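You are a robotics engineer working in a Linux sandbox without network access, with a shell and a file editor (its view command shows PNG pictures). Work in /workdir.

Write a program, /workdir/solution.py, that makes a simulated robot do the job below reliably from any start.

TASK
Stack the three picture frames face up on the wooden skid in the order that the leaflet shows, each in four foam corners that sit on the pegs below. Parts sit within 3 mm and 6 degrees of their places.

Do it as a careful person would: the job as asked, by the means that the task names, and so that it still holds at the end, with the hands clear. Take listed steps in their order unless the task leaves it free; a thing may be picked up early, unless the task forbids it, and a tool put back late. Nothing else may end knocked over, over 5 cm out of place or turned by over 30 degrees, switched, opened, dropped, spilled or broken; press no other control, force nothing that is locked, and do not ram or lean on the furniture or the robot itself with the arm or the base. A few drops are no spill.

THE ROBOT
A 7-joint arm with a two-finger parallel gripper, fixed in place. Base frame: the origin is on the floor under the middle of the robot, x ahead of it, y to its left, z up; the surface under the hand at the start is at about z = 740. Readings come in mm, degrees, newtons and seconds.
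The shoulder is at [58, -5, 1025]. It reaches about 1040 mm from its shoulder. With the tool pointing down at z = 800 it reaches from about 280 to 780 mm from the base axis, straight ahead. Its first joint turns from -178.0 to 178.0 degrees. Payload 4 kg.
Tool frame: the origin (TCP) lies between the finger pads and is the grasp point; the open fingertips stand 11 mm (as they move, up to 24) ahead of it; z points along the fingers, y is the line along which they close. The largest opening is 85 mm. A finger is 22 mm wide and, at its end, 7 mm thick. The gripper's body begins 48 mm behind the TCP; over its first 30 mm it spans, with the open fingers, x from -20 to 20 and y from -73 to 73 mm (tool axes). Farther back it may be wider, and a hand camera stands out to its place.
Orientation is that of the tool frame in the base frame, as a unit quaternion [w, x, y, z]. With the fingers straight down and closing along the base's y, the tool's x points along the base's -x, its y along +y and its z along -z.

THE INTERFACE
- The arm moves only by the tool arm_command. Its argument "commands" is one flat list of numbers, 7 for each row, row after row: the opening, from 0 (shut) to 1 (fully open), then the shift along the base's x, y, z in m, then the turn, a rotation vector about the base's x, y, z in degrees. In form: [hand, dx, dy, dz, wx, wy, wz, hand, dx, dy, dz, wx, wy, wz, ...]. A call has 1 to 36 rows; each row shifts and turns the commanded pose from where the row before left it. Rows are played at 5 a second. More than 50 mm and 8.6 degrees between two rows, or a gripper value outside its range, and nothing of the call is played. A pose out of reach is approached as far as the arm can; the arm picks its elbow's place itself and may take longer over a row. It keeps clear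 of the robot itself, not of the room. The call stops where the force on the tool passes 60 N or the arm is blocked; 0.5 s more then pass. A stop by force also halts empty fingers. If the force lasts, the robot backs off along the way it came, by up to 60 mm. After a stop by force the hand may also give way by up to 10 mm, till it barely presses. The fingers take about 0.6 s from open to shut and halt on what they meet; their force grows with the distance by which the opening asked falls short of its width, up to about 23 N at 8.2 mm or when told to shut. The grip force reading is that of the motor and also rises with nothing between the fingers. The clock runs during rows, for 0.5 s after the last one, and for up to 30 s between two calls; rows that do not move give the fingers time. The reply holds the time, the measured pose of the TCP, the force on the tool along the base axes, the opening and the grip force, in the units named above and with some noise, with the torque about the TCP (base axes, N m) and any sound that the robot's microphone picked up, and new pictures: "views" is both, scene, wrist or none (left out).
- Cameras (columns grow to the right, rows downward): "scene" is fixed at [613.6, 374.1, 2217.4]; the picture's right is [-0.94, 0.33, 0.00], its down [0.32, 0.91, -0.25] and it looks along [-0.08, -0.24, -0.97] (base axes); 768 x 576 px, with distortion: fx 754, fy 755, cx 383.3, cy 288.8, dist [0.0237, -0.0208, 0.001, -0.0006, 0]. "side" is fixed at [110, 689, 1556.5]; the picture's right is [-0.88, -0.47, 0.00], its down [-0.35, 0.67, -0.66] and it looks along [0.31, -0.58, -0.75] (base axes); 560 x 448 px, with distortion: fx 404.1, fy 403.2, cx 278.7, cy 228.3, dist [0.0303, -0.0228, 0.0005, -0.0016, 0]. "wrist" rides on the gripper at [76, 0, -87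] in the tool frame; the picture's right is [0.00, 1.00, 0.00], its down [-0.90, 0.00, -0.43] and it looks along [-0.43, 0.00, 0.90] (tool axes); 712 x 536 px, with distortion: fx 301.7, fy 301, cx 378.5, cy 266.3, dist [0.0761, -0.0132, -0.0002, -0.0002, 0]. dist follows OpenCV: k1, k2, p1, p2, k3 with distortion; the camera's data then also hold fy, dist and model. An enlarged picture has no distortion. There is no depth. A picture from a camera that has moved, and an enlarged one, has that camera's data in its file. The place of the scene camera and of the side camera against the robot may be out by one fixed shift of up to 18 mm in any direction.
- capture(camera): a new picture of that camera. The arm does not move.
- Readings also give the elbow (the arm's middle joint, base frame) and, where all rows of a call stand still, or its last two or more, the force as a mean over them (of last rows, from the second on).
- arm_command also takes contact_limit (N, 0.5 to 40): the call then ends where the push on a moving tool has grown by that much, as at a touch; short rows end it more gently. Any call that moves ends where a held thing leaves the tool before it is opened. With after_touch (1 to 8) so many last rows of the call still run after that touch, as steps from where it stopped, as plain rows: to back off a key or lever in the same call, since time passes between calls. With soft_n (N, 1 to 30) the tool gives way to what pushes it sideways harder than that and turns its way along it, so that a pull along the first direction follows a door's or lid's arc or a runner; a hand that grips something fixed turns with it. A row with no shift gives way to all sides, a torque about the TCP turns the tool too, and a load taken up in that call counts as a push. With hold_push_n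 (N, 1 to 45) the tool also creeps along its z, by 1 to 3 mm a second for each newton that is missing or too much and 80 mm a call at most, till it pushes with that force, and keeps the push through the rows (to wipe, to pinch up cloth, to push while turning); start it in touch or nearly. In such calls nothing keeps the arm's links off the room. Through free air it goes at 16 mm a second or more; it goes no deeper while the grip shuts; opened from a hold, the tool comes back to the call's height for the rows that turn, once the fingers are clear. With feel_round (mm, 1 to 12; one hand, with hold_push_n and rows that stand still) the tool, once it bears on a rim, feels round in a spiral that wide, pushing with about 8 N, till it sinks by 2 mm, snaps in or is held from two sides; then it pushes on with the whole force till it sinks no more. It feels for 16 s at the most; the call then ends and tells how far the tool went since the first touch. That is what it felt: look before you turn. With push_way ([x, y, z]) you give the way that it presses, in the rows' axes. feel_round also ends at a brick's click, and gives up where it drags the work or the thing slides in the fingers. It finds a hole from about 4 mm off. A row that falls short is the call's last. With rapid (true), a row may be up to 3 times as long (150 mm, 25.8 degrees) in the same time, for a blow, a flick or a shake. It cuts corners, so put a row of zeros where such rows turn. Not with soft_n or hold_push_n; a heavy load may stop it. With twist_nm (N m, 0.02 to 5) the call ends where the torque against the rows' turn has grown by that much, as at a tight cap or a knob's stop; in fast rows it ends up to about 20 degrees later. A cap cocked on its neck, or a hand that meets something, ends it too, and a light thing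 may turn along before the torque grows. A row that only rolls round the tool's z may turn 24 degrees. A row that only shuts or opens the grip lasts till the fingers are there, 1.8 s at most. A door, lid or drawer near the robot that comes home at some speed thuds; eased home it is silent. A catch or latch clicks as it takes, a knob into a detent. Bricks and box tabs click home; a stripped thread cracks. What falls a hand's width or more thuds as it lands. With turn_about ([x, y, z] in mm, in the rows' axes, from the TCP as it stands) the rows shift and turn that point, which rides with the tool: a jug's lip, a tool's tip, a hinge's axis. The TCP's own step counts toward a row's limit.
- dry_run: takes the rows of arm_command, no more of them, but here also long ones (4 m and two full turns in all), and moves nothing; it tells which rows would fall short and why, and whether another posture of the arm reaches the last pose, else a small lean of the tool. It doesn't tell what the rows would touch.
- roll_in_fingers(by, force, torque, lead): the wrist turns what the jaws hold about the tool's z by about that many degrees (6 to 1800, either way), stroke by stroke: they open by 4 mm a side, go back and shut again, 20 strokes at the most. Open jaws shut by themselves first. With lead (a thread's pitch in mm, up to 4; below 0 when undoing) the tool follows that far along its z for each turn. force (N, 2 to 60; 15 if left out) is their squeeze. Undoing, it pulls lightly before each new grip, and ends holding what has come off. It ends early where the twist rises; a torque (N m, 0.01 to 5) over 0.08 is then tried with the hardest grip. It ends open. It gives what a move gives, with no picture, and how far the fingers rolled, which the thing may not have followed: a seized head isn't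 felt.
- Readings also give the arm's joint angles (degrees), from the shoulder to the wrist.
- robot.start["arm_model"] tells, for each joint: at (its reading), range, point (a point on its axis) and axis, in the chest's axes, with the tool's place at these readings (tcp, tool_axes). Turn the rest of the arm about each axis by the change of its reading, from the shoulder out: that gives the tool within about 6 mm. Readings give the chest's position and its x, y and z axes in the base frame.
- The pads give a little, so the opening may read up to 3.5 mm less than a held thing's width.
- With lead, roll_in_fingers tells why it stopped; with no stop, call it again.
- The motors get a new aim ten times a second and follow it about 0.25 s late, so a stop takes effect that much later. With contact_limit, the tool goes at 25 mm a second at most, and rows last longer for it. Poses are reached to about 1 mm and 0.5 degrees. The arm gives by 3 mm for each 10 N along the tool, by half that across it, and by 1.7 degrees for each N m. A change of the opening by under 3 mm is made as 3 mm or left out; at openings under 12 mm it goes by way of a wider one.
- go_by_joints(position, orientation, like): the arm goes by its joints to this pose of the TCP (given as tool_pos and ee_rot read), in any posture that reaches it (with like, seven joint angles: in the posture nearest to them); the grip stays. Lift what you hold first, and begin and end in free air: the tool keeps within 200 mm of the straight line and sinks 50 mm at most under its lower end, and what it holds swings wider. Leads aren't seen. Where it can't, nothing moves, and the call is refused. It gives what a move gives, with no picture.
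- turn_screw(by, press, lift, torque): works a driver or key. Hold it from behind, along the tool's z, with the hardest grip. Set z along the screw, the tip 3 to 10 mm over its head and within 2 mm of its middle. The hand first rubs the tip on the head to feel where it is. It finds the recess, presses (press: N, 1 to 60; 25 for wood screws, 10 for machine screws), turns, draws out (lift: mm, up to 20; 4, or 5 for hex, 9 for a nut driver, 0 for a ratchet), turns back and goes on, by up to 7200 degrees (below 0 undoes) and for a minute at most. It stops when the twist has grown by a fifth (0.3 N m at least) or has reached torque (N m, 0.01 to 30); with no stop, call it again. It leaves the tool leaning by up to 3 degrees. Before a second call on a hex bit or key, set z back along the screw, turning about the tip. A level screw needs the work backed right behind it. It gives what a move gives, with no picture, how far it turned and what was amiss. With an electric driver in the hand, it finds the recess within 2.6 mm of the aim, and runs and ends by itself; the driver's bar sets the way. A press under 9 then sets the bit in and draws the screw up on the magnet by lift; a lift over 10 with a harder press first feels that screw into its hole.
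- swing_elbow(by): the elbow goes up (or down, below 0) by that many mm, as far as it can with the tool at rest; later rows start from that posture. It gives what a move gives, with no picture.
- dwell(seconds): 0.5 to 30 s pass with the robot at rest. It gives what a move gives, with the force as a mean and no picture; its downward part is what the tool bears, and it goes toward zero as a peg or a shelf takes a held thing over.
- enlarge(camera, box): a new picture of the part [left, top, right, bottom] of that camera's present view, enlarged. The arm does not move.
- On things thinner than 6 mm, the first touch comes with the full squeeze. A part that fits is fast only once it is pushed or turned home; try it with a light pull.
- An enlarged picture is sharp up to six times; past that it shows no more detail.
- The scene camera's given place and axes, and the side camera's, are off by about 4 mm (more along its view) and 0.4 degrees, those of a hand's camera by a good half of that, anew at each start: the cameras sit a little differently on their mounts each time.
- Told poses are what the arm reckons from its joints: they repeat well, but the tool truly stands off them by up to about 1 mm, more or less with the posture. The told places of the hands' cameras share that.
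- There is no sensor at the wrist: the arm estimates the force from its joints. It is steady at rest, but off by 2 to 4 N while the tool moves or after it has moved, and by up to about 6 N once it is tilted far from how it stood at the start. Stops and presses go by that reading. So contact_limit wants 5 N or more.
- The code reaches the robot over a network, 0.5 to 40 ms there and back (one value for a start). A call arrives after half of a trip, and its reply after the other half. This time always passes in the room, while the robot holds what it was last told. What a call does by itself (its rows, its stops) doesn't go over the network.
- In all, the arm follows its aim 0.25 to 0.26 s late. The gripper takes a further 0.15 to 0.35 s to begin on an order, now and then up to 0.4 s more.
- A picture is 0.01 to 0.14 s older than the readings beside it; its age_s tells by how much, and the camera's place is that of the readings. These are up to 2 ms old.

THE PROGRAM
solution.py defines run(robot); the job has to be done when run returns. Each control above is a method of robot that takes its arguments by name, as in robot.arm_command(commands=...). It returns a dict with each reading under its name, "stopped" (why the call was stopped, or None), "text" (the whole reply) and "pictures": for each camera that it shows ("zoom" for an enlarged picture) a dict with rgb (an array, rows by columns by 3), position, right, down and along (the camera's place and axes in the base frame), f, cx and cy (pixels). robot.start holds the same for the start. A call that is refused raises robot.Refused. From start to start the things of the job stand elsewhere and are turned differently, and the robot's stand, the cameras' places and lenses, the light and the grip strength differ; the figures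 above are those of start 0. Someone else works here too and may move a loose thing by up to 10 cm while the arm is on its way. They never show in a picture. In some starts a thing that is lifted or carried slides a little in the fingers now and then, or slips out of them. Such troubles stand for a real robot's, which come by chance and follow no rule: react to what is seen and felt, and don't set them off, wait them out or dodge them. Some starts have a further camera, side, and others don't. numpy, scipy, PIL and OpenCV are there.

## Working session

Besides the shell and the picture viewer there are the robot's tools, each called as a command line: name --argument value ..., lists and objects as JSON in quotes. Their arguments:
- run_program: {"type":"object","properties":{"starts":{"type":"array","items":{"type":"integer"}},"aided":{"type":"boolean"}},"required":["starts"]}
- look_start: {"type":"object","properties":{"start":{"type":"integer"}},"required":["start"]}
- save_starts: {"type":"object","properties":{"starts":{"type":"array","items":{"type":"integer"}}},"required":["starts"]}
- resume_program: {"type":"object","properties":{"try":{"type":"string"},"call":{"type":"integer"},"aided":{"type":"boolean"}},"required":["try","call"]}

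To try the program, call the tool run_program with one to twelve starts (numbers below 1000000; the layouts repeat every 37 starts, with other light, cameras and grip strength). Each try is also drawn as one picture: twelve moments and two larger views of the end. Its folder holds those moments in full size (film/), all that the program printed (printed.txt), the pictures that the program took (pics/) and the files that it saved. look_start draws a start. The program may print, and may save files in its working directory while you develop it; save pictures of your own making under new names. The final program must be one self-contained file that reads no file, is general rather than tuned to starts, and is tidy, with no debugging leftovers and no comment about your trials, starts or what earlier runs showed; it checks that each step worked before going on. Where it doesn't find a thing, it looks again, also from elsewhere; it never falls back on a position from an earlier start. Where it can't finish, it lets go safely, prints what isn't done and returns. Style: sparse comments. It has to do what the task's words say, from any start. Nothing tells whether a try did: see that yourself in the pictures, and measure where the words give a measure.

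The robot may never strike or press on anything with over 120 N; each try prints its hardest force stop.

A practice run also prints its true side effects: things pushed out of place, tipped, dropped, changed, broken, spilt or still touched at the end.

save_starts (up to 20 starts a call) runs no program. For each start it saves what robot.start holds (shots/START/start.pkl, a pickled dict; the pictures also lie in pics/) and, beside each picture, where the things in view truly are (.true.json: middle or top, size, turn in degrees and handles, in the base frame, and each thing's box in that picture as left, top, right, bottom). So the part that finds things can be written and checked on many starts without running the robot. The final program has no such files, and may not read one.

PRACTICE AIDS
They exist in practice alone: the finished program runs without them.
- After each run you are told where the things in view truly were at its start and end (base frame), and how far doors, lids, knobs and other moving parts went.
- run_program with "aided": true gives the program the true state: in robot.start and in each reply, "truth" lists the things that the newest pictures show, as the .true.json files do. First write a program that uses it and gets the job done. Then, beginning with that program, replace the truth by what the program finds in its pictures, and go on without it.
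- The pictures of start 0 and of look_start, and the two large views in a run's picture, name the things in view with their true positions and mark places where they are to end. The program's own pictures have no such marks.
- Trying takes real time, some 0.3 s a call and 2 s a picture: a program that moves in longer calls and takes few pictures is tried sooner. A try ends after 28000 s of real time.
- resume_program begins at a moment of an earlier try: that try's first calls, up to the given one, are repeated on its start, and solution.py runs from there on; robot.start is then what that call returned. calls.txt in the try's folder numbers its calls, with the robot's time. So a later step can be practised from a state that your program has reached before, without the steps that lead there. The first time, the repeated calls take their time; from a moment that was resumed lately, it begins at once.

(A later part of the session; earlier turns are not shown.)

View /workdir/v/a.png

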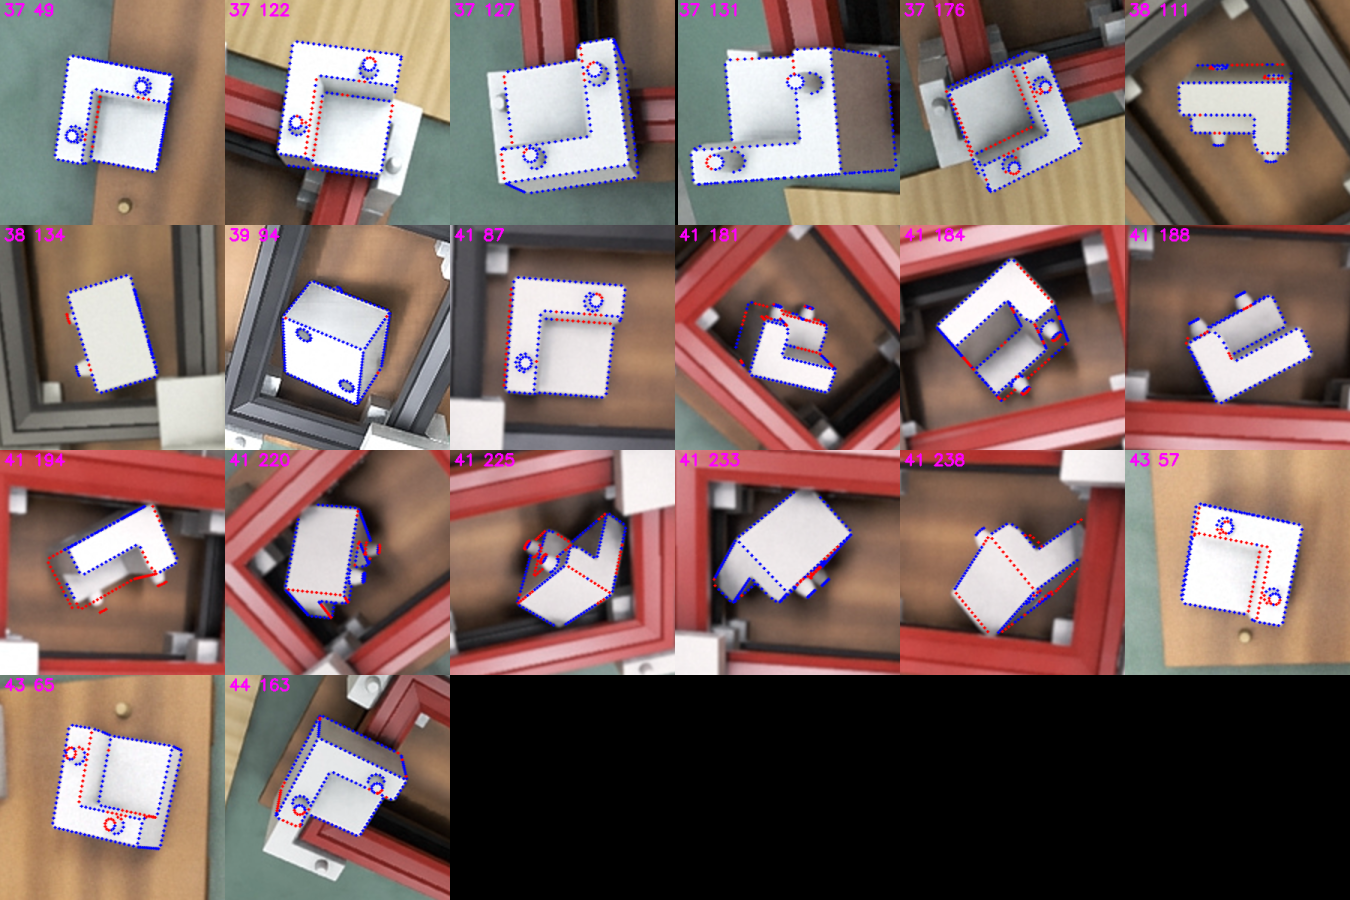

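```bash
cd /workdir; ls; wc -l src/*.py; cat build.sh; cat inj_drop.py
```

```text
bak
build.sh
col.py
data
dev.py
e1.py
e2.py
ed.py
exp_grip.py
exp_head.py
exp_ik.py
hooks.py
inj_drop.py
ins.py
leaf.py
lg.sh
measure.py
measure2.py
mont.py
p1.py
p2.py
pick.py
pics
pm.py
runs
shots
solution.py
src
start0
t1.py
t10.py
t11.py
t12.py
t13.py
t14.py
t15.py
t16.py
t17.py
t18.py
t19.py
t2.py
t20.py
t21.py
t3.py
t4.py
t5.py
t6.py
t7.py
t8.py
t9.py
tab.py
v
why.py
  173 src/a_geom.py
  146 src/b_parts.py
  142 src/c_view.py
  206 src/d_find.py
  143 src/e_reach.py
  101 src/f_arm.py
  422 src/g_bench.py
  345 src/h_job.py
 1678 total
#!/bin/bash
cd /workdir
cat src/*.py > solution.py
[ "$1" = final ] || cat hooks.py >> solution.py
python3 -c "import ast;ast.parse(open('solution.py').read())" && wc -l solution.py

# ---- injected drops over the stack (aided runs only)
_I = {"rng": None, "done": set()}
def inject(job, name, count, *args):
    if _I["rng"] is None:
        start = int(re.search(r"start(\d+)", os.getcwd()).group(1)); _I["rng"] = np.random.default_rng(start)
        r = _I["rng"]; _I["at"] = set(int(x) for x in r.choice(range(1, 15), 4, replace=False)); L("INJECT plan", _I["at"])
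    r = _I["rng"]; k = len(job.placed)
    if name == "press_home" and k in _I["at"] and k not in _I["done"]:
        _I["done"].add(k); arm = job.arm
        top = job.stack.bounds[:, 2].max() + 15 + r.uniform(0, 20)
        arm.follow([shifted(arm.tool, UP * max(0, top - job.held_bounds()[:, 2].min()))])
        c = job.held_bounds().mean(axis=0); s = 0.6 if job.held.shape is FRAME else 1
        aim = apply(job.stack.T, [r.uniform(-105, 105) * s, r.uniform(-85, 85) * s, 0]); d = (aim - c) * [1, 1, 0]
        v = rot("z", r.uniform(0, 360))[:, 0]
        a, b = shifted(arm.tool, d - 25 * v), shifted(arm.tool, d + 35 * v)
        if min(job.room(T, job.load_points(), job.obstacles()) for T in (a, b)) < 8: L("INJECT skipped"); return
        arm.follow([a]); arm.asked = job.grasp.opening
        arm.follow([b], pace=16); arm.play([np.zeros(6)] * 4)
        L("INJECT dropped", job.held.name, "level", k, "aim", apply(inverse(job.stack.T), aim))
        job.check_hold()
```

```bash
cd /workdir; cat src/a_geom.py src/b_parts.py src/c_view.py
```

```text
"""Stacks three picture frames in foam corners on a skid, in the order of the leaflet.

Lengths are in mm, angles in degrees, poses are 4x4 matrices in the base frame.
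"""
import collections
import contextlib
import functools
import itertools

import cv2
import numpy as np
from scipy.linalg import block_diag
from scipy.spatial import ConvexHull
from scipy.spatial.transform import Rotation

UP = np.array([0.0, 0.0, 1.0])


# ---------------------------------------------------------------- geometry

def rot(axis, angle):
    c, s = np.cos(np.radians(angle)), np.sin(np.radians(angle))
    i, j = {"x": (1, 2), "y": (2, 0), "z": (0, 1)}[axis]
    R = np.eye(3)
    R[i, i], R[i, j], R[j, i], R[j, j] = c, -s, s, c
    return R


def from_rotvec(vector):
    return Rotation.from_rotvec(vector, degrees=True).as_matrix()


def to_rotvec(R):
    return Rotation.from_matrix(R).as_rotvec(degrees=True)


def pose(R=None, p=(0, 0, 0)):
    T = np.eye(4)
    if R is not None:
        T[:3, :3] = R
    T[:3, 3] = p
    return T


def inverse(T):
    return np.linalg.inv(T)


def apply(T, points):
    return np.asarray(points, float) @ T[:3, :3].T + T[:3, 3]


def shifted(T, by):
    return pose(T[:3, :3], T[:3, 3] + by)


def nudged(T, step):
    """T shifted by step[:3] and turned about its origin by step[3:], in base axes."""
    return pose(from_rotvec(step[3:]) @ T[:3, :3], T[:3, 3] + step[:3])


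def difference(A, B):
    """The step that nudges A into B."""
    return np.r_[B[:3, 3] - A[:3, 3], to_rotvec(B[:3, :3] @ A[:3, :3].T)]


def norm(v):
    return np.linalg.norm(v, axis=-1)


def unit(v):
    return v / np.maximum(norm(v), 1e-9)[..., None]


def tilt_of(T):
    return np.degrees(np.arccos(np.clip(T[2, 2], -1, 1)))


def lean_of(T):
    """How far a tool leans from pointing straight down."""
    return 180 - tilt_of(T)


def heading(v):
    return np.degrees(np.arctan2(v[1], v[0]))


def wrapped(angle):
    return (angle + 180) % 360 - 180


def box(xs, ys, zs):
    return np.array(list(itertools.product(xs, ys, zs)), float)


def ring(x, y, z):
    return [(-x, -y, z), (x, -y, z), (x, y, z), (-x, y, z), (-x, -y, z)]


class Shape:
    """Convex solids, sample points along their edges, and the extra berth that the hand gives them."""

    def __init__(self, spacing=3.0, berth=0.0):
        self.spacing, self.berth = spacing, berth
        self.solids, self.balls = [], []
        self.vertices = np.zeros((0, 3))
        self.points = np.zeros((0, 3))
        self.tangents = np.zeros((0, 3))
        self.weights = np.zeros(0)

    def add_solid(self, vertices):
        self.solids.append(np.unique(ConvexHull(vertices).equations.round(6), axis=0))
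        self.balls.append((vertices.mean(axis=0), norm(vertices - vertices.mean(axis=0)).max()))
        self.vertices = np.vstack([self.vertices, vertices])

    def add_samples(self, points, tangents, weight):
        self.points = np.vstack([self.points, points])
        self.tangents = np.vstack([self.tangents, np.broadcast_to(tangents, points.shape)])
        self.weights = np.r_[self.weights, np.broadcast_to(weight, len(points))]

    def add_edges(self, chain, weight=1.0):
        chain = np.array(chain, float)
        for a, b in zip(chain, chain[1:]):
            count = max(1, int(norm(b - a) / self.spacing))
            along = (np.arange(count)[:, None] + 0.75) / (count + 0.5)
            self.add_samples(a + along * (b - a), unit(b - a), weight)

    def add_circle(self, centre, radius, weight):
        angles = np.arange(12) * np.pi / 6
        spokes = np.c_[np.cos(angles), np.sin(angles), 0 * angles]
        self.add_samples(spokes * radius + centre, np.cross(UP, spokes), weight)
        return spokes * radius + centre

    def add_peg(self, x, y, z):
        foot = self.add_circle((x, y, z), PEG_RADIUS, 0.3)
        tip = self.add_circle((x, y, z + PEG_HEIGHT), PEG_TIP_RADIUS, 0.6)
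        self.add_solid(np.vstack([foot, foot + UP * PEG_SHANK, tip]))

    def add_shape(self, other, T, with_edges):
        back = inverse(T)
        self.solids += [planes @ back for planes in other.solids]
        self.balls += [(apply(T, centre), radius) for centre, radius in other.balls]
        self.vertices = np.vstack([self.vertices, apply(T, other.vertices)])
        if with_edges:
            self.add_samples(apply(T, other.points), other.tangents @ T[:3, :3].T, other.weights)

    def middle(self):
        return (self.vertices.min(axis=0) + self.vertices.max(axis=0)) / 2

    def radius(self):
        return norm(self.vertices - self.middle).max()

    def hides(self, points, eye):
        """Which points are hidden from the eye; both are in the shape's own frame."""
        hidden = np.zeros(len(points), bool)
        rays = unit(points - eye)
        for planes, (centre, radius) in zip(self.solids, self.balls):
            near = ~hidden & ((rays @ (centre - eye)) ** 2 > norm(centre - eye) ** 2 - radius ** 2)
            if near.any():
                start = points[near] @ planes[:, :3].T + planes[:, 3] + 0.05
                slope = (eye - points[near]) @ planes[:, :3].T + 1e-9
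                enters = np.where(slope < 0, -start / slope, 0).max(axis=1).clip(min=0)
                leaves = np.where(slope > 0, -start / slope, 1).min(axis=1).clip(max=1)
                hidden[near] = enters < leaves
        return hidden

    def distance(self, points):
        """A lower bound of each point's distance from the shape, negative inside."""
        return np.min([(points @ s[:, :3].T + s[:, 3]).max(axis=1) for s in self.solids], axis=0)


# ---------------------------------------------------------------- the parts

TABLE, BOARD = 740.0, 6.0
PEG_RADIUS, PEG_TIP_RADIUS, PEG_SHANK, PEG_HEIGHT = 3.9, 2.6, 3.0, 7.1
CORNER_WIDTH, CORNER_HEIGHT, CORNER_FLOOR = 48.0, 31.0, 14.0
CORNER_PEGS = [(-16.5, 11.0), (11.0, -16.5)]
BAR_WIDTH = 22.0
SKID_HEIGHT = 27.0
LEAFLET_LEAN = 60.0
LEAFLET_STEPS = [(134, 244), (0, 156), (-136, 69)]
COLOURS = ("black", "red", "gold")
PARTS = [*COLOURS, *["corner"] * 12]


def title(name):
    return f"{name} frame" if name in COLOURS else name


def corner_shape():
    """Origin under the middle; the walls stand along -x and -y."""
    shape = Shape(2.5)
    h, top, floor = CORNER_WIDTH / 2, CORNER_HEIGHT, CORNER_FLOOR
    wall, rim, bevel = -9.2, -11.3, 25.7
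    shape.add_solid(box((-h, h), (-h, h), (0, floor)))
    section = [(-h, 0), (wall, 0), (wall, bevel), (rim, top), (-h, top)]
    for order, peg in zip(([0, 1, 2], [1, 0, 2]), CORNER_PEGS):
        shape.add_solid(np.array([(x, y, z) for x, z in section for y in (-h, h)])[:, order])
        for weight, chain in (
                (1.0, [(-h, -h, top), (-h, h, top), (rim, h, top), (wall, h, bevel), (wall, h, floor), (h, h, floor)]),
                (1.0, [(-h, h, 0), (-h, h, top)]),
                (0.8, [(-h, -h, 0), (-h, h, 0), (h, h, 0)]),
                (0.3, [(rim, rim, top), (rim, h, top)]),
                (0.2, [(wall, wall, floor), (wall, h, floor)])):
            shape.add_edges(np.array(chain)[:, order], weight)
        shape.add_peg(*peg, top)
        shape.add_circle((*peg, 0), 4.4, 0.8)
    shape.add_edges([(-h, -h, 0), (-h, -h, top)])
    shape.add_edges([(h, h, 0), (h, h, floor)])
    return shape


def frame_shape():
    """Origin under the middle, face up, the long bars along x."""
    shape = Shape(5.0)
    for section in ([(0, 0), (0, 15), (1, 16), (7, 16), (9, 14), (9, 0)],
                    [(8, 0), (8, 14), (BAR_WIDTH, 10.5), (BAR_WIDTH, 0)]):
        for k in range(4):
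            shape.add_solid(np.array([ring(80 - d, 60 - d, z)[k + j] for d, z in section for j in (0, 1)]))
    for inset, z, weight in ((0, 0, 0.6), (0, 15, 1.0), (1, 16, 0.3), (7, 16, 0.6), (9, 14, 0.6),
                             (17, 12, 0.4), (BAR_WIDTH, 11, 1.0), (BAR_WIDTH, 0, 0.3)):
        shape.add_edges(ring(80 - inset, 60 - inset, z), weight)
    return shape


def corner_slots(level):
    """The four corner poses of a level, in the skid's frame."""
    return [pose(rot("z", 90 * k), point) for k, point in enumerate(ring(71.8, 51.8, level * CORNER_HEIGHT)[:4])]


def frame_slot(level):
    return pose(p=(0, 0, level * CORNER_HEIGHT + CORNER_FLOOR))


def skid_shape():
    """Origin in the middle of the deck."""
    shape = Shape(4.0)
    shape.add_solid(box((-105, 105), (-85, 85), (-SKID_HEIGHT, 0)))
    shape.add_edges(ring(105, 85, 0))
    for slot, peg in itertools.product(corner_slots(0), CORNER_PEGS):
        shape.add_peg(*apply(slot, (*peg, 0)))
    return shape


def on_sheet(right, up):
    """Leaflet frame: origin in the middle of its foot, x away from the reader, y to the reader's left."""
    right, up = np.broadcast_arrays(right, up)
    return np.stack([up, -right, 0 * up], axis=-1) @ rot("y", -LEAFLET_LEAN).T


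def leaflet_shape():
    shape = Shape(10.0, berth=9.0)
    sheet = on_sheet([-212, 212, 212, -212, -212], [0, 0, 303, 303, 0])
    shape.add_solid(np.vstack([sheet, box([300], (-212, 212), [0])]))
    shape.add_edges(sheet)
    return shape


def column_shape():
    """The robot's own base."""
    shape = Shape()
    shape.add_solid(np.array([rot("z", angle) @ (65, 0, z) for angle in range(0, 360, 45) for z in (-300, 70)]))
    return shape


CORNER, FRAME, SKID, LEAFLET, COLUMN = corner_shape(), frame_shape(), skid_shape(), leaflet_shape(), column_shape()

# Points inside the parts, at which their colours are read.
CORES = {CORNER: np.vstack([box(*[(-18, -9, 0, 9, 18)] * 2, [7]), box([-18], (-18, -6, 6, 18), (16, 25)),
                            box((-6, 6, 18), [-18], (16, 25))]),
         FRAME: np.vstack([np.linspace(a, b, 20) for inset in (5, 9, 13, 17)
                           for a, b in itertools.pairwise(ring(80 - inset, 60 - inset, 15 - inset / 4))])}

# The sides on which a part can lie, each with the number of turns that bring it upright.
RESTS = {CORNER: [((0, 0, -1), 0), ((-1, 0, 0), 1), ((0, -1, 0), 1), ((1, 0, 0), 1), ((0, 1, 0), 1),
                  ((-0.16, -0.16, 0.97), 2), ((0.37, 0.37, 0.85), 2)],
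         FRAME: [((0, 0, -1), 0)]}


def finger_reach(opening):
    """How far the fingertips stand ahead of the TCP."""
    return float(np.interp(opening, [0, 14, 30, 48, 62, 85], [24.2, 24.2, 23.2, 21.3, 18.0, 10.6]))


@functools.lru_cache(maxsize=None)
def hand_shape(opening):
    """The hand in the tool frame; its samples are points to test for clearance."""
    shape = Shape()
    gap, tip = opening / 2, finger_reach(opening)
    knuckle = 58 + 0.18 * opening
    sections = [(11, gap, gap + 7.5, tip), (11, gap, gap + 13, tip - 19), (14, gap, gap + 22, tip - 38),
                (20, gap * 0.7, knuckle, -52), (20, 0, knuckle, -85)]
    solids = [box((-20, 20), (-40, 40), (-85, -48)), box((-38, 38), (-43, 43), (-140, -78)),
              box((-65, -35), (-25, 25), (-135, -68)), box((30, 85), (-47, 47), (-180, -135))]
    for side, pair in itertools.product((-1, 1), zip(sections, sections[1:])):
        solids.append(np.vstack([box((-x, x), (side * near, side * far), [z]) for x, near, far, z in pair]))
    for solid in solids:
        shape.add_solid(solid)
    camera = box((60, 105), (-18, 18), (-125, -80))
    for solid in [*solids, camera]:
        shape.add_samples(filled_box(solid), UP, 1.0)
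    for z in np.linspace(-350, -135, 8):
        shape.add_circle((0, 0, z), 52, 1.0)
    return shape


def filled_box(vertices):
    """A lattice over a solid that is given by its eight vertices in binary order."""
    count = 5 if np.ptp(vertices, axis=0).max() > 60 else 4
    shares = np.linspace(0, 1, count)
    blend = np.c_[1 - shares, shares]
    lattice = np.einsum("ai,bj,ck,ijkd->abcd", blend, blend, blend, vertices.reshape(2, 2, 2, 3))
    outer = np.ones((count,) * 3, bool)
    outer[1:-1, 1:-1, 1:-1] = False
    return lattice[outer]


# ---------------------------------------------------------------- pictures

NARROWING = np.array([0.6, 0.5, 0.4, 0.3, 0.25, 0.2])


def told_camera(picture):
    axes = np.array([picture["right"], picture["down"], picture["along"]], float).T
    return pose(Rotation.from_matrix(axes).as_matrix(), picture["position"])


class View:
    """A picture with its camera; blockers are (shape, pose) pairs that stand in the way."""

    def __init__(self, picture, camera, blockers=()):
        self.rgb = np.ascontiguousarray(picture["rgb"], np.uint8)
        self.height, self.width = self.rgb.shape[:2]
        self.focal = np.array([picture["f"], picture.get("fy") or picture["f"]], float)
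        self.centre = np.array([picture["cx"], picture["cy"]], float)
        self.dist = np.array(picture["dist"], float) if "dist" in picture else np.zeros(5)
        self.camera = camera
        self.blockers = list(blockers)
        r, g, b = cv2.split(np.log(self.rgb.astype(np.float32) + 20))
        self.tones = cv2.merge([(r + g + b) / 3, r - g, 0.7 * (b - g)])

    @property
    def eye(self):
        return self.camera[:3, 3]

    def project(self, points):
        local = (points - self.eye) @ self.camera[:3, :3]
        depth = np.maximum(local[..., 2], 1e-3)
        x, y = (local[..., 0] / depth).clip(-9, 9), (local[..., 1] / depth).clip(-9, 9)
        if self.dist.any():
            k1, k2, p1, p2, k3 = self.dist
            r2 = np.minimum(x * x + y * y, 3.0)
            gain = 1 + r2 * (k1 + r2 * (k2 + r2 * k3))
            x, y = (x * gain + 2 * p1 * x * y + p2 * (r2 + 2 * x * x),
                    y * gain + p1 * (r2 + 2 * y * y) + 2 * p2 * x * y)
        return np.stack([x, y], axis=-1) * self.focal + self.centre

    def contains(self, pixels, border=3):
        u, v = pixels[..., 0], pixels[..., 1]
        return (u > border) & (v > border) & (u < self.width - 1 - border) & (v < self.height - 1 - border)

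    def sees(self, points, others=()):
        seen = self.contains(self.project(points))
        for shape, T in [*self.blockers, *others]:
            back = inverse(T)
            seen[seen] = ~shape.hides(apply(back, points[seen]), apply(back, self.eye))
        return seen

    def pixel_size(self, point):
        return max((point - self.eye) @ self.camera[:3, 2], 30.0) / self.focal[0]

    def sample(self, image, points):
        pixels = self.project(points).astype(np.float32)
        values = cv2.remap(image, pixels.reshape(len(pixels), -1, 2), None, cv2.INTER_LINEAR,
                           borderMode=cv2.BORDER_REPLICATE)
        return values.reshape(points.shape[:-1] + image.shape[2:])


class EdgeMatch:
    """The picture edges that lie within reach of a posed shape's visible edge samples."""

    def __init__(self, view, shape, T, reach, others=()):
        points = apply(T, shape.points)
        tangents = shape.tangents @ T[:3, :3].T
        across = np.cross(unit(points - view.eye), tangents)
        keep = view.sees(points, [(shape, T), *others]) & (norm(across) > 0.3)
        self.view, self.local, self.weights = view, shape.points[keep], shape.weights[keep]
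        self.share = self.weights.sum() / shape.weights.sum()
        self.pixel = view.pixel_size(points[keep].mean(axis=0) if keep.any() else T[:3, 3])
        self.planes, self.strength = np.zeros((0, 1, 3)), np.zeros((0, 1))
        if keep.any():
            self.scan(points[keep], tangents[keep], unit(across[keep]), reach)

    def scan(self, points, tangents, across, reach):
        step = max(0.6 * self.pixel, reach / 25)
        half = max(int(reach / step) + 4, 16)
        offsets = np.arange(-half, half + 1) * step
        smear = np.linspace(-1, 1, 5) * max(0.5, 1.5 * self.pixel)
        grid = (points[:, None, None] + offsets[:, None, None] * across[:, None, None]
                + smear[:, None] * tangents[:, None, None])
        profile = self.view.sample(self.view.tones, grid).mean(axis=2)
        slope = norm(profile[:, 4:] + 2 * profile[:, 3:-1] - 2 * profile[:, 1:-3] - profile[:, :-4]) / 3
        before, here, after = slope[:, :-2], slope[:, 1:-1], slope[:, 2:]
        grain = 2 * np.percentile(slope, 30, axis=1, keepdims=True) + 0.004
        peaks = (here >= before) & (here > after) & (np.abs(offsets[3:-3]) <= reach + step)
        height = np.where(peaks, here - grain, 0).clip(min=0)
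        fraction = (before - after) / np.minimum(2 * (before - 2 * here + after), -1e-9)
        best = np.argsort(-height, axis=1)[:, :4]
        found = np.take_along_axis(offsets[3:-3] + step * fraction.clip(-1, 1), best, axis=1)
        height = np.take_along_axis(height, best, axis=1)
        self.strength = height / (height + 0.04)
        rays = points[:, None] + found[..., None] * across[:, None] - self.view.eye
        self.planes = unit(np.cross(rays, tangents[:, None])) @ self.view.camera[:3, :3]

    def pair(self, T, spread):
        """For each sample: its place, its edge's sight plane, the miss and the trust in it."""
        points = apply(T, self.local)
        planes = self.planes @ self.view.camera[:3, :3].T
        misses = np.einsum("nkj,nj->nk", planes, points - self.view.eye)
        trust = self.strength * np.exp(-0.5 * (misses / max(spread, 0.6 * self.pixel)) ** 2)
        pick = np.arange(len(points)), trust.argmax(axis=1)
        return points, planes[pick], misses[pick], trust[pick]

    def support(self, T):
        trust = self.pair(T, 0.5)[3]
        return float(trust @ self.weights / (self.weights.sum() + 3))


def pose_slopes(points, planes, T):
    return np.c_[planes, np.radians(np.cross(points - T[:3, 3], planes))]


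def squashed(T, along, share):
    return T @ pose(np.eye(3) - share * np.outer(along, along))


Fit = collections.namedtuple("Fit", "T support share")


def refine(view, shape, T, reaches, slack, others=(), axes=np.eye(3), soft=np.zeros(3)):
    """Pulls a pose onto the picture's edges.

    slack is how far it may be off along and about the axes; the shape may be squashed along soft.
    """
    prior, squash = T, 0.0
    to_axes = block_diag(axes.T, axes.T, 1)
    stiffness = to_axes.T @ np.diag(1 / np.square([*slack, 0.04])) @ to_axes
    for reach in reaches:
        match = EdgeMatch(view, shape, squashed(T, soft, squash), reach, others)
        for spread in NARROWING * reach:
            points, planes, misses, trust = match.pair(squashed(T, soft, squash), spread)
            J = np.c_[pose_slopes(points, planes, T), -(planes @ T[:3, :3] @ soft) * (match.local @ soft)]
            weighted = J.T * trust * match.weights / (2 * max(spread, 0.6 * match.pixel)) ** 2
            step = np.linalg.solve(weighted @ J + stiffness,
                                   stiffness @ [*difference(T, prior), -squash] - weighted @ misses)
            T, squash = nudged(T, step[:6]), squash + step[6]
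    return Fit(T, match.support(squashed(T, soft, squash)), match.share)
```

```bash
cd /workdir; cat src/d_find.py
```

```text
# ---------------------------------------------------------------- finding things

def level_grid(centre, cells, cell):
    steps = np.arange(-cells, cells + 1) * cell
    x, y = np.meshgrid(steps + centre[0], steps + centre[1], indexing="ij")
    return np.stack([x, y, 0 * x], axis=-1)


class EdgePlan:
    """A picture's edges, laid onto level planes round a centre, by height and direction."""

    BINS = 12

    def __init__(self, view, centre, cells, cell):
        self.view, self.cell = view, cell
        self.grid = level_grid(centre, cells, cell)
        self.tones = cv2.GaussianBlur(view.tones, (0, 0), max(0.5, 0.35 * cell / view.pixel_size(centre)))
        self.fields, self.responses = {}, {}

    def field(self, height):
        if height not in self.fields:
            plan = self.view.sample(self.tones, self.grid + UP * height)
            slope = cv2.Sobel(plan, -1, 0, 1, scale=0.25) + 1j * cv2.Sobel(plan, -1, 1, 0, scale=0.25)
            doubled = (slope * slope).sum(axis=2)
            self.fields[height] = doubled / (np.abs(doubled) + 0.05 ** 2)
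        return self.fields[height]

    def response(self, height, direction):
        if (height, direction) not in self.responses:
            aligned = -(self.field(height) * np.exp(-2j * np.pi * direction / self.BINS)).real
            self.responses[height, direction] = (aligned * np.abs(aligned)).astype(np.float32)
        return self.responses[height, direction]


def collides(shape, T, others):
    """Whether a good share of a part would lie inside one of the others."""
    return any(norm(apply(T, shape.middle) - apply(place, other.middle)) < shape.radius + other.radius
               and np.mean(other.distance(apply(inverse(place) @ T, CORES[shape])) < 0) > 0.2
               for other, place in others)


def search(view, shape, guesses, span, cell, count, others=()):
    """The best poses among the guesses, each shifted over the table by up to span, with their scores."""
    centre = apply(guesses[0], shape.middle)
    inner, margin = int(span / cell), int(1.2 * shape.radius / cell) + 2
    plan = EdgePlan(view, centre, inner + margin, cell)
    size = 2 * inner + 1
    some = np.arange(0, len(shape.points), 1 if len(guesses) < 100 else len(shape.points) // 170)
    found = []
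    for T in guesses:
        keep = some[~shape.hides(shape.points[some], apply(inverse(T), view.eye))]
        points, tangents = apply(T, shape.points[keep]), shape.tangents[keep] @ T[:3, :3].T
        rays = (points - view.eye) / (points - view.eye)[:, 2:]
        heights = np.round(points[:, 2] / cell / 1.5) * cell * 1.5
        points += rays * (heights - points[:, 2])[:, None]
        tangents -= rays * tangents[:, 2:]
        directions = np.round(np.arctan2(tangents[:, 1], tangents[:, 0]) / np.pi * plan.BINS) % plan.BINS
        places = (np.round((points - centre)[:, :2] / cell).astype(int) + margin).clip(0, 2 * margin)
        score = np.zeros((size, size), np.float32)
        for (i, j), height, direction, weight in zip(places, heights, directions, shape.weights[keep]):
            score += plan.response(height, direction)[i:i + size, j:j + size] * float(weight)
        score /= shape.weights[keep].sum()
        peaks = np.argwhere(score >= cv2.dilate(score, np.ones((9, 9))))
        for i, j in peaks[np.argsort(-score[tuple(peaks.T)])[:count]]:
            found.append((score[i, j], shifted(T, [(i - inner) * cell, (j - inner) * cell, 0])))
    found.sort(key=lambda item: -item[0])
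    best = []
    for score, T in found:
        steps = (difference(T, other) for _, other in best)
        if all(norm(step[:3]) > 4 * cell or norm(step[3:]) > 20 for step in steps) and not collides(shape, T, others):
            best.append((score, T))
        if len(best) == count:
            break
    return best or found[:1]


def turned(T, angles, about=(0, 0, 0)):
    """T turned about the vertical through one of its points, once for each angle."""
    pivot = apply(T, about)
    return [pose(rot("z", angle), pivot) @ shifted(T, -pivot) for angle in angles]


def chroma(rgb):
    logs = np.log(np.asarray(rgb, np.float32) + 8)
    return logs[..., 0] - logs[..., 1], logs[..., 2] - logs[..., 1]


def pale_spots(view, centre, span, height):
    """Places of pale patches as wide as a corner, those that stand out most first."""
    cell = 4.0
    grid = level_grid(centre, int(span / cell), cell) + UP * height
    pale = np.log(view.rgb.min(axis=2).astype(np.float32) + 20)
    plan = view.sample(pale, grid)
    contrast = cv2.GaussianBlur(plan, (0, 0), 13 / cell) - cv2.GaussianBlur(plan, (0, 0), 26 / cell)
    spots = grid[(contrast >= cv2.dilate(contrast, np.ones((9, 9)))) & (contrast > 0.06)]
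    inner = level_grid((0, 0), 3, cell).reshape(-1, 3)
    outer = np.array([rot("z", angle) @ (45, 0, 0) for angle in range(0, 360, 10)])

    def relief(spot):
        rim = spot + outer[view.sees(spot + outer)]
        if len(rim) < len(outer) / 3:
            return 0
        return np.percentile(view.sample(pale, spot + inner), 70) - np.percentile(view.sample(pale, rim), 60)

    return sorted((spot for spot in spots[view.sees(spots)] if relief(spot) > 0.14), key=relief, reverse=True)


def merit(fit):
    return fit.share * (fit.support - 0.4)


def fits_near(view, shape, guesses, span, cell, others, count=3):
    """Poses near the guesses that suit the picture, the best first."""
    reaches, slack = (2.5 * cell, 1.5 * cell, 1.5), (15, 15, 15, 12, 12, 12)
    fits = [refine(view, shape, T, reaches, slack, others)
            for _, T in search(view, shape, guesses, span, cell, count, others)]
    best = max(fits, key=merit).T
    for axis, angle in itertools.product("xy", (-9, 9)):
        tipped = best @ pose(rot(axis, angle), shape.middle) @ pose(p=-shape.middle)
        fits.append(refine(view, shape, tipped, reaches, slack, others))
    return sorted(fits, key=merit, reverse=True)


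def resting(shape, down, place):
    """The shape's pose with its middle over a place and its side that faces down on that level."""
    R = Rotation.align_vectors([-UP], [unit(np.array(down, float))])[0].as_matrix()
    return pose(R, [*(place - R @ shape.middle)[:2], place[2] - (shape.vertices @ R[2]).min()])


def directions(count, widest):
    """Evenly spread directions up to an angle from straight down."""
    k = np.arange(count) + 0.5
    z, angle = (1 - np.cos(np.radians(widest))) * k / count - 1, k * np.pi * (3 - np.sqrt(5))
    return np.c_[np.sqrt(1 - z * z) * np.cos(angle), np.sqrt(1 - z * z) * np.sin(angle), z]


def tumbled_fits(view, shape, places, span, others):
    """Like fits_near, for a part that lies on any of its sides or leans on something."""
    cell, step, slants = (2.0, 12, directions(110, 180)) if shape is CORNER else (3.0, 4, directions(30, 60))
    downs = [down for down, _ in RESTS[shape]] + list(slants)
    guesses = [T for place, down in itertools.product(places, downs)
               for T in turned(resting(shape, down, place), range(0, 360, step), shape.middle)]
    return fits_near(view, shape, guesses, span, cell, others, 12)


def foam_share(view, points):
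    pixels = view.sample(view.rgb, points)
    red, blue = chroma(pixels)
    return np.mean((np.abs(red) < 0.14) & (np.abs(blue) < 0.2) & (pixels.min(axis=1) > 70))


def colour_name(red, blue):
    return "red" if red > 0.35 else "gold" if blue < -0.18 else "black"


def name_by_colour(view, shape, T, others):
    points = apply(T, CORES[shape])
    points = points[view.sees(points, others)]
    if len(points) < len(CORES[shape]) / 5:
        return None
    if shape is CORNER:
        return "corner" if foam_share(view, points) > 0.45 else None
    red, blue = chroma(view.sample(view.rgb, points))
    return colour_name(np.median(red), np.percentile(blue, 25))


def step_patch(T, right, up):
    """Points on the leaflet that cover the frame which a step adds."""
    return apply(T, on_sheet(*np.mgrid[right - 36:right + 36:0.7, up - 12:up + 12:0.7])).reshape(-1, 3)


def ink_colour(view, points):
    if view.sees(points).mean() < 0.95:
        return None
    pixels = view.sample(view.rgb, points).astype(float)
    pixels = pixels[np.argsort(pixels.min(axis=1))]
    ink, paper = pixels[:len(pixels) // 10].mean(axis=0), pixels[-len(pixels) // 4:].mean(axis=0)
    return colour_name(*chroma(220 * ink / paper)) if ink.min() < 0.75 * paper.min() else None


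def levelled(skid):
    return pose(rot("z", heading(skid[:, 0])), [*skid[:2, 3], TABLE + SKID_HEIGHT])


def fit_mount(views, tools, mount, skid):
    """The camera's pose on the hand, and the skid's, from views of the skid from several sides."""
    told, level = mount, levelled(skid)
    stiffness = np.diag(1 / np.square([30, 30, 0.3, 0.05, 0.05, 10, 3, 3, 3, 0.3, 0.3, 0.3]))
    cameras = [inverse(tool @ mount) @ view.camera for tool, view in zip(tools, views)]
    for reach in (10, 6, 3, 1.5):
        matches = [EdgeMatch(view, SKID, skid, reach) for view in views]
        for spread in NARROWING * reach:
            normal, pull = stiffness.copy(), stiffness @ np.r_[difference(skid, level), difference(mount, told)]
            for match, tool in zip(matches, tools):
                points, planes, misses, trust = match.pair(skid, spread)
                J = np.c_[pose_slopes(points, planes, skid),
                          -pose_slopes(points, planes, tool @ mount) @ np.kron(np.eye(2), tool[:3, :3])]
                weighted = J.T * trust * match.weights / (2 * max(spread, 0.8)) ** 2
                normal, pull = normal + weighted @ J, pull - weighted @ misses
            step = np.linalg.solve(normal, pull)
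            skid, mount = nudged(skid, step[:6]), nudged(mount, step[6:])
            for view, tool, camera in zip(views, tools, cameras):
                view.camera = tool @ mount @ camera
    return mount, skid, min(match.support(skid) for match in matches)
```

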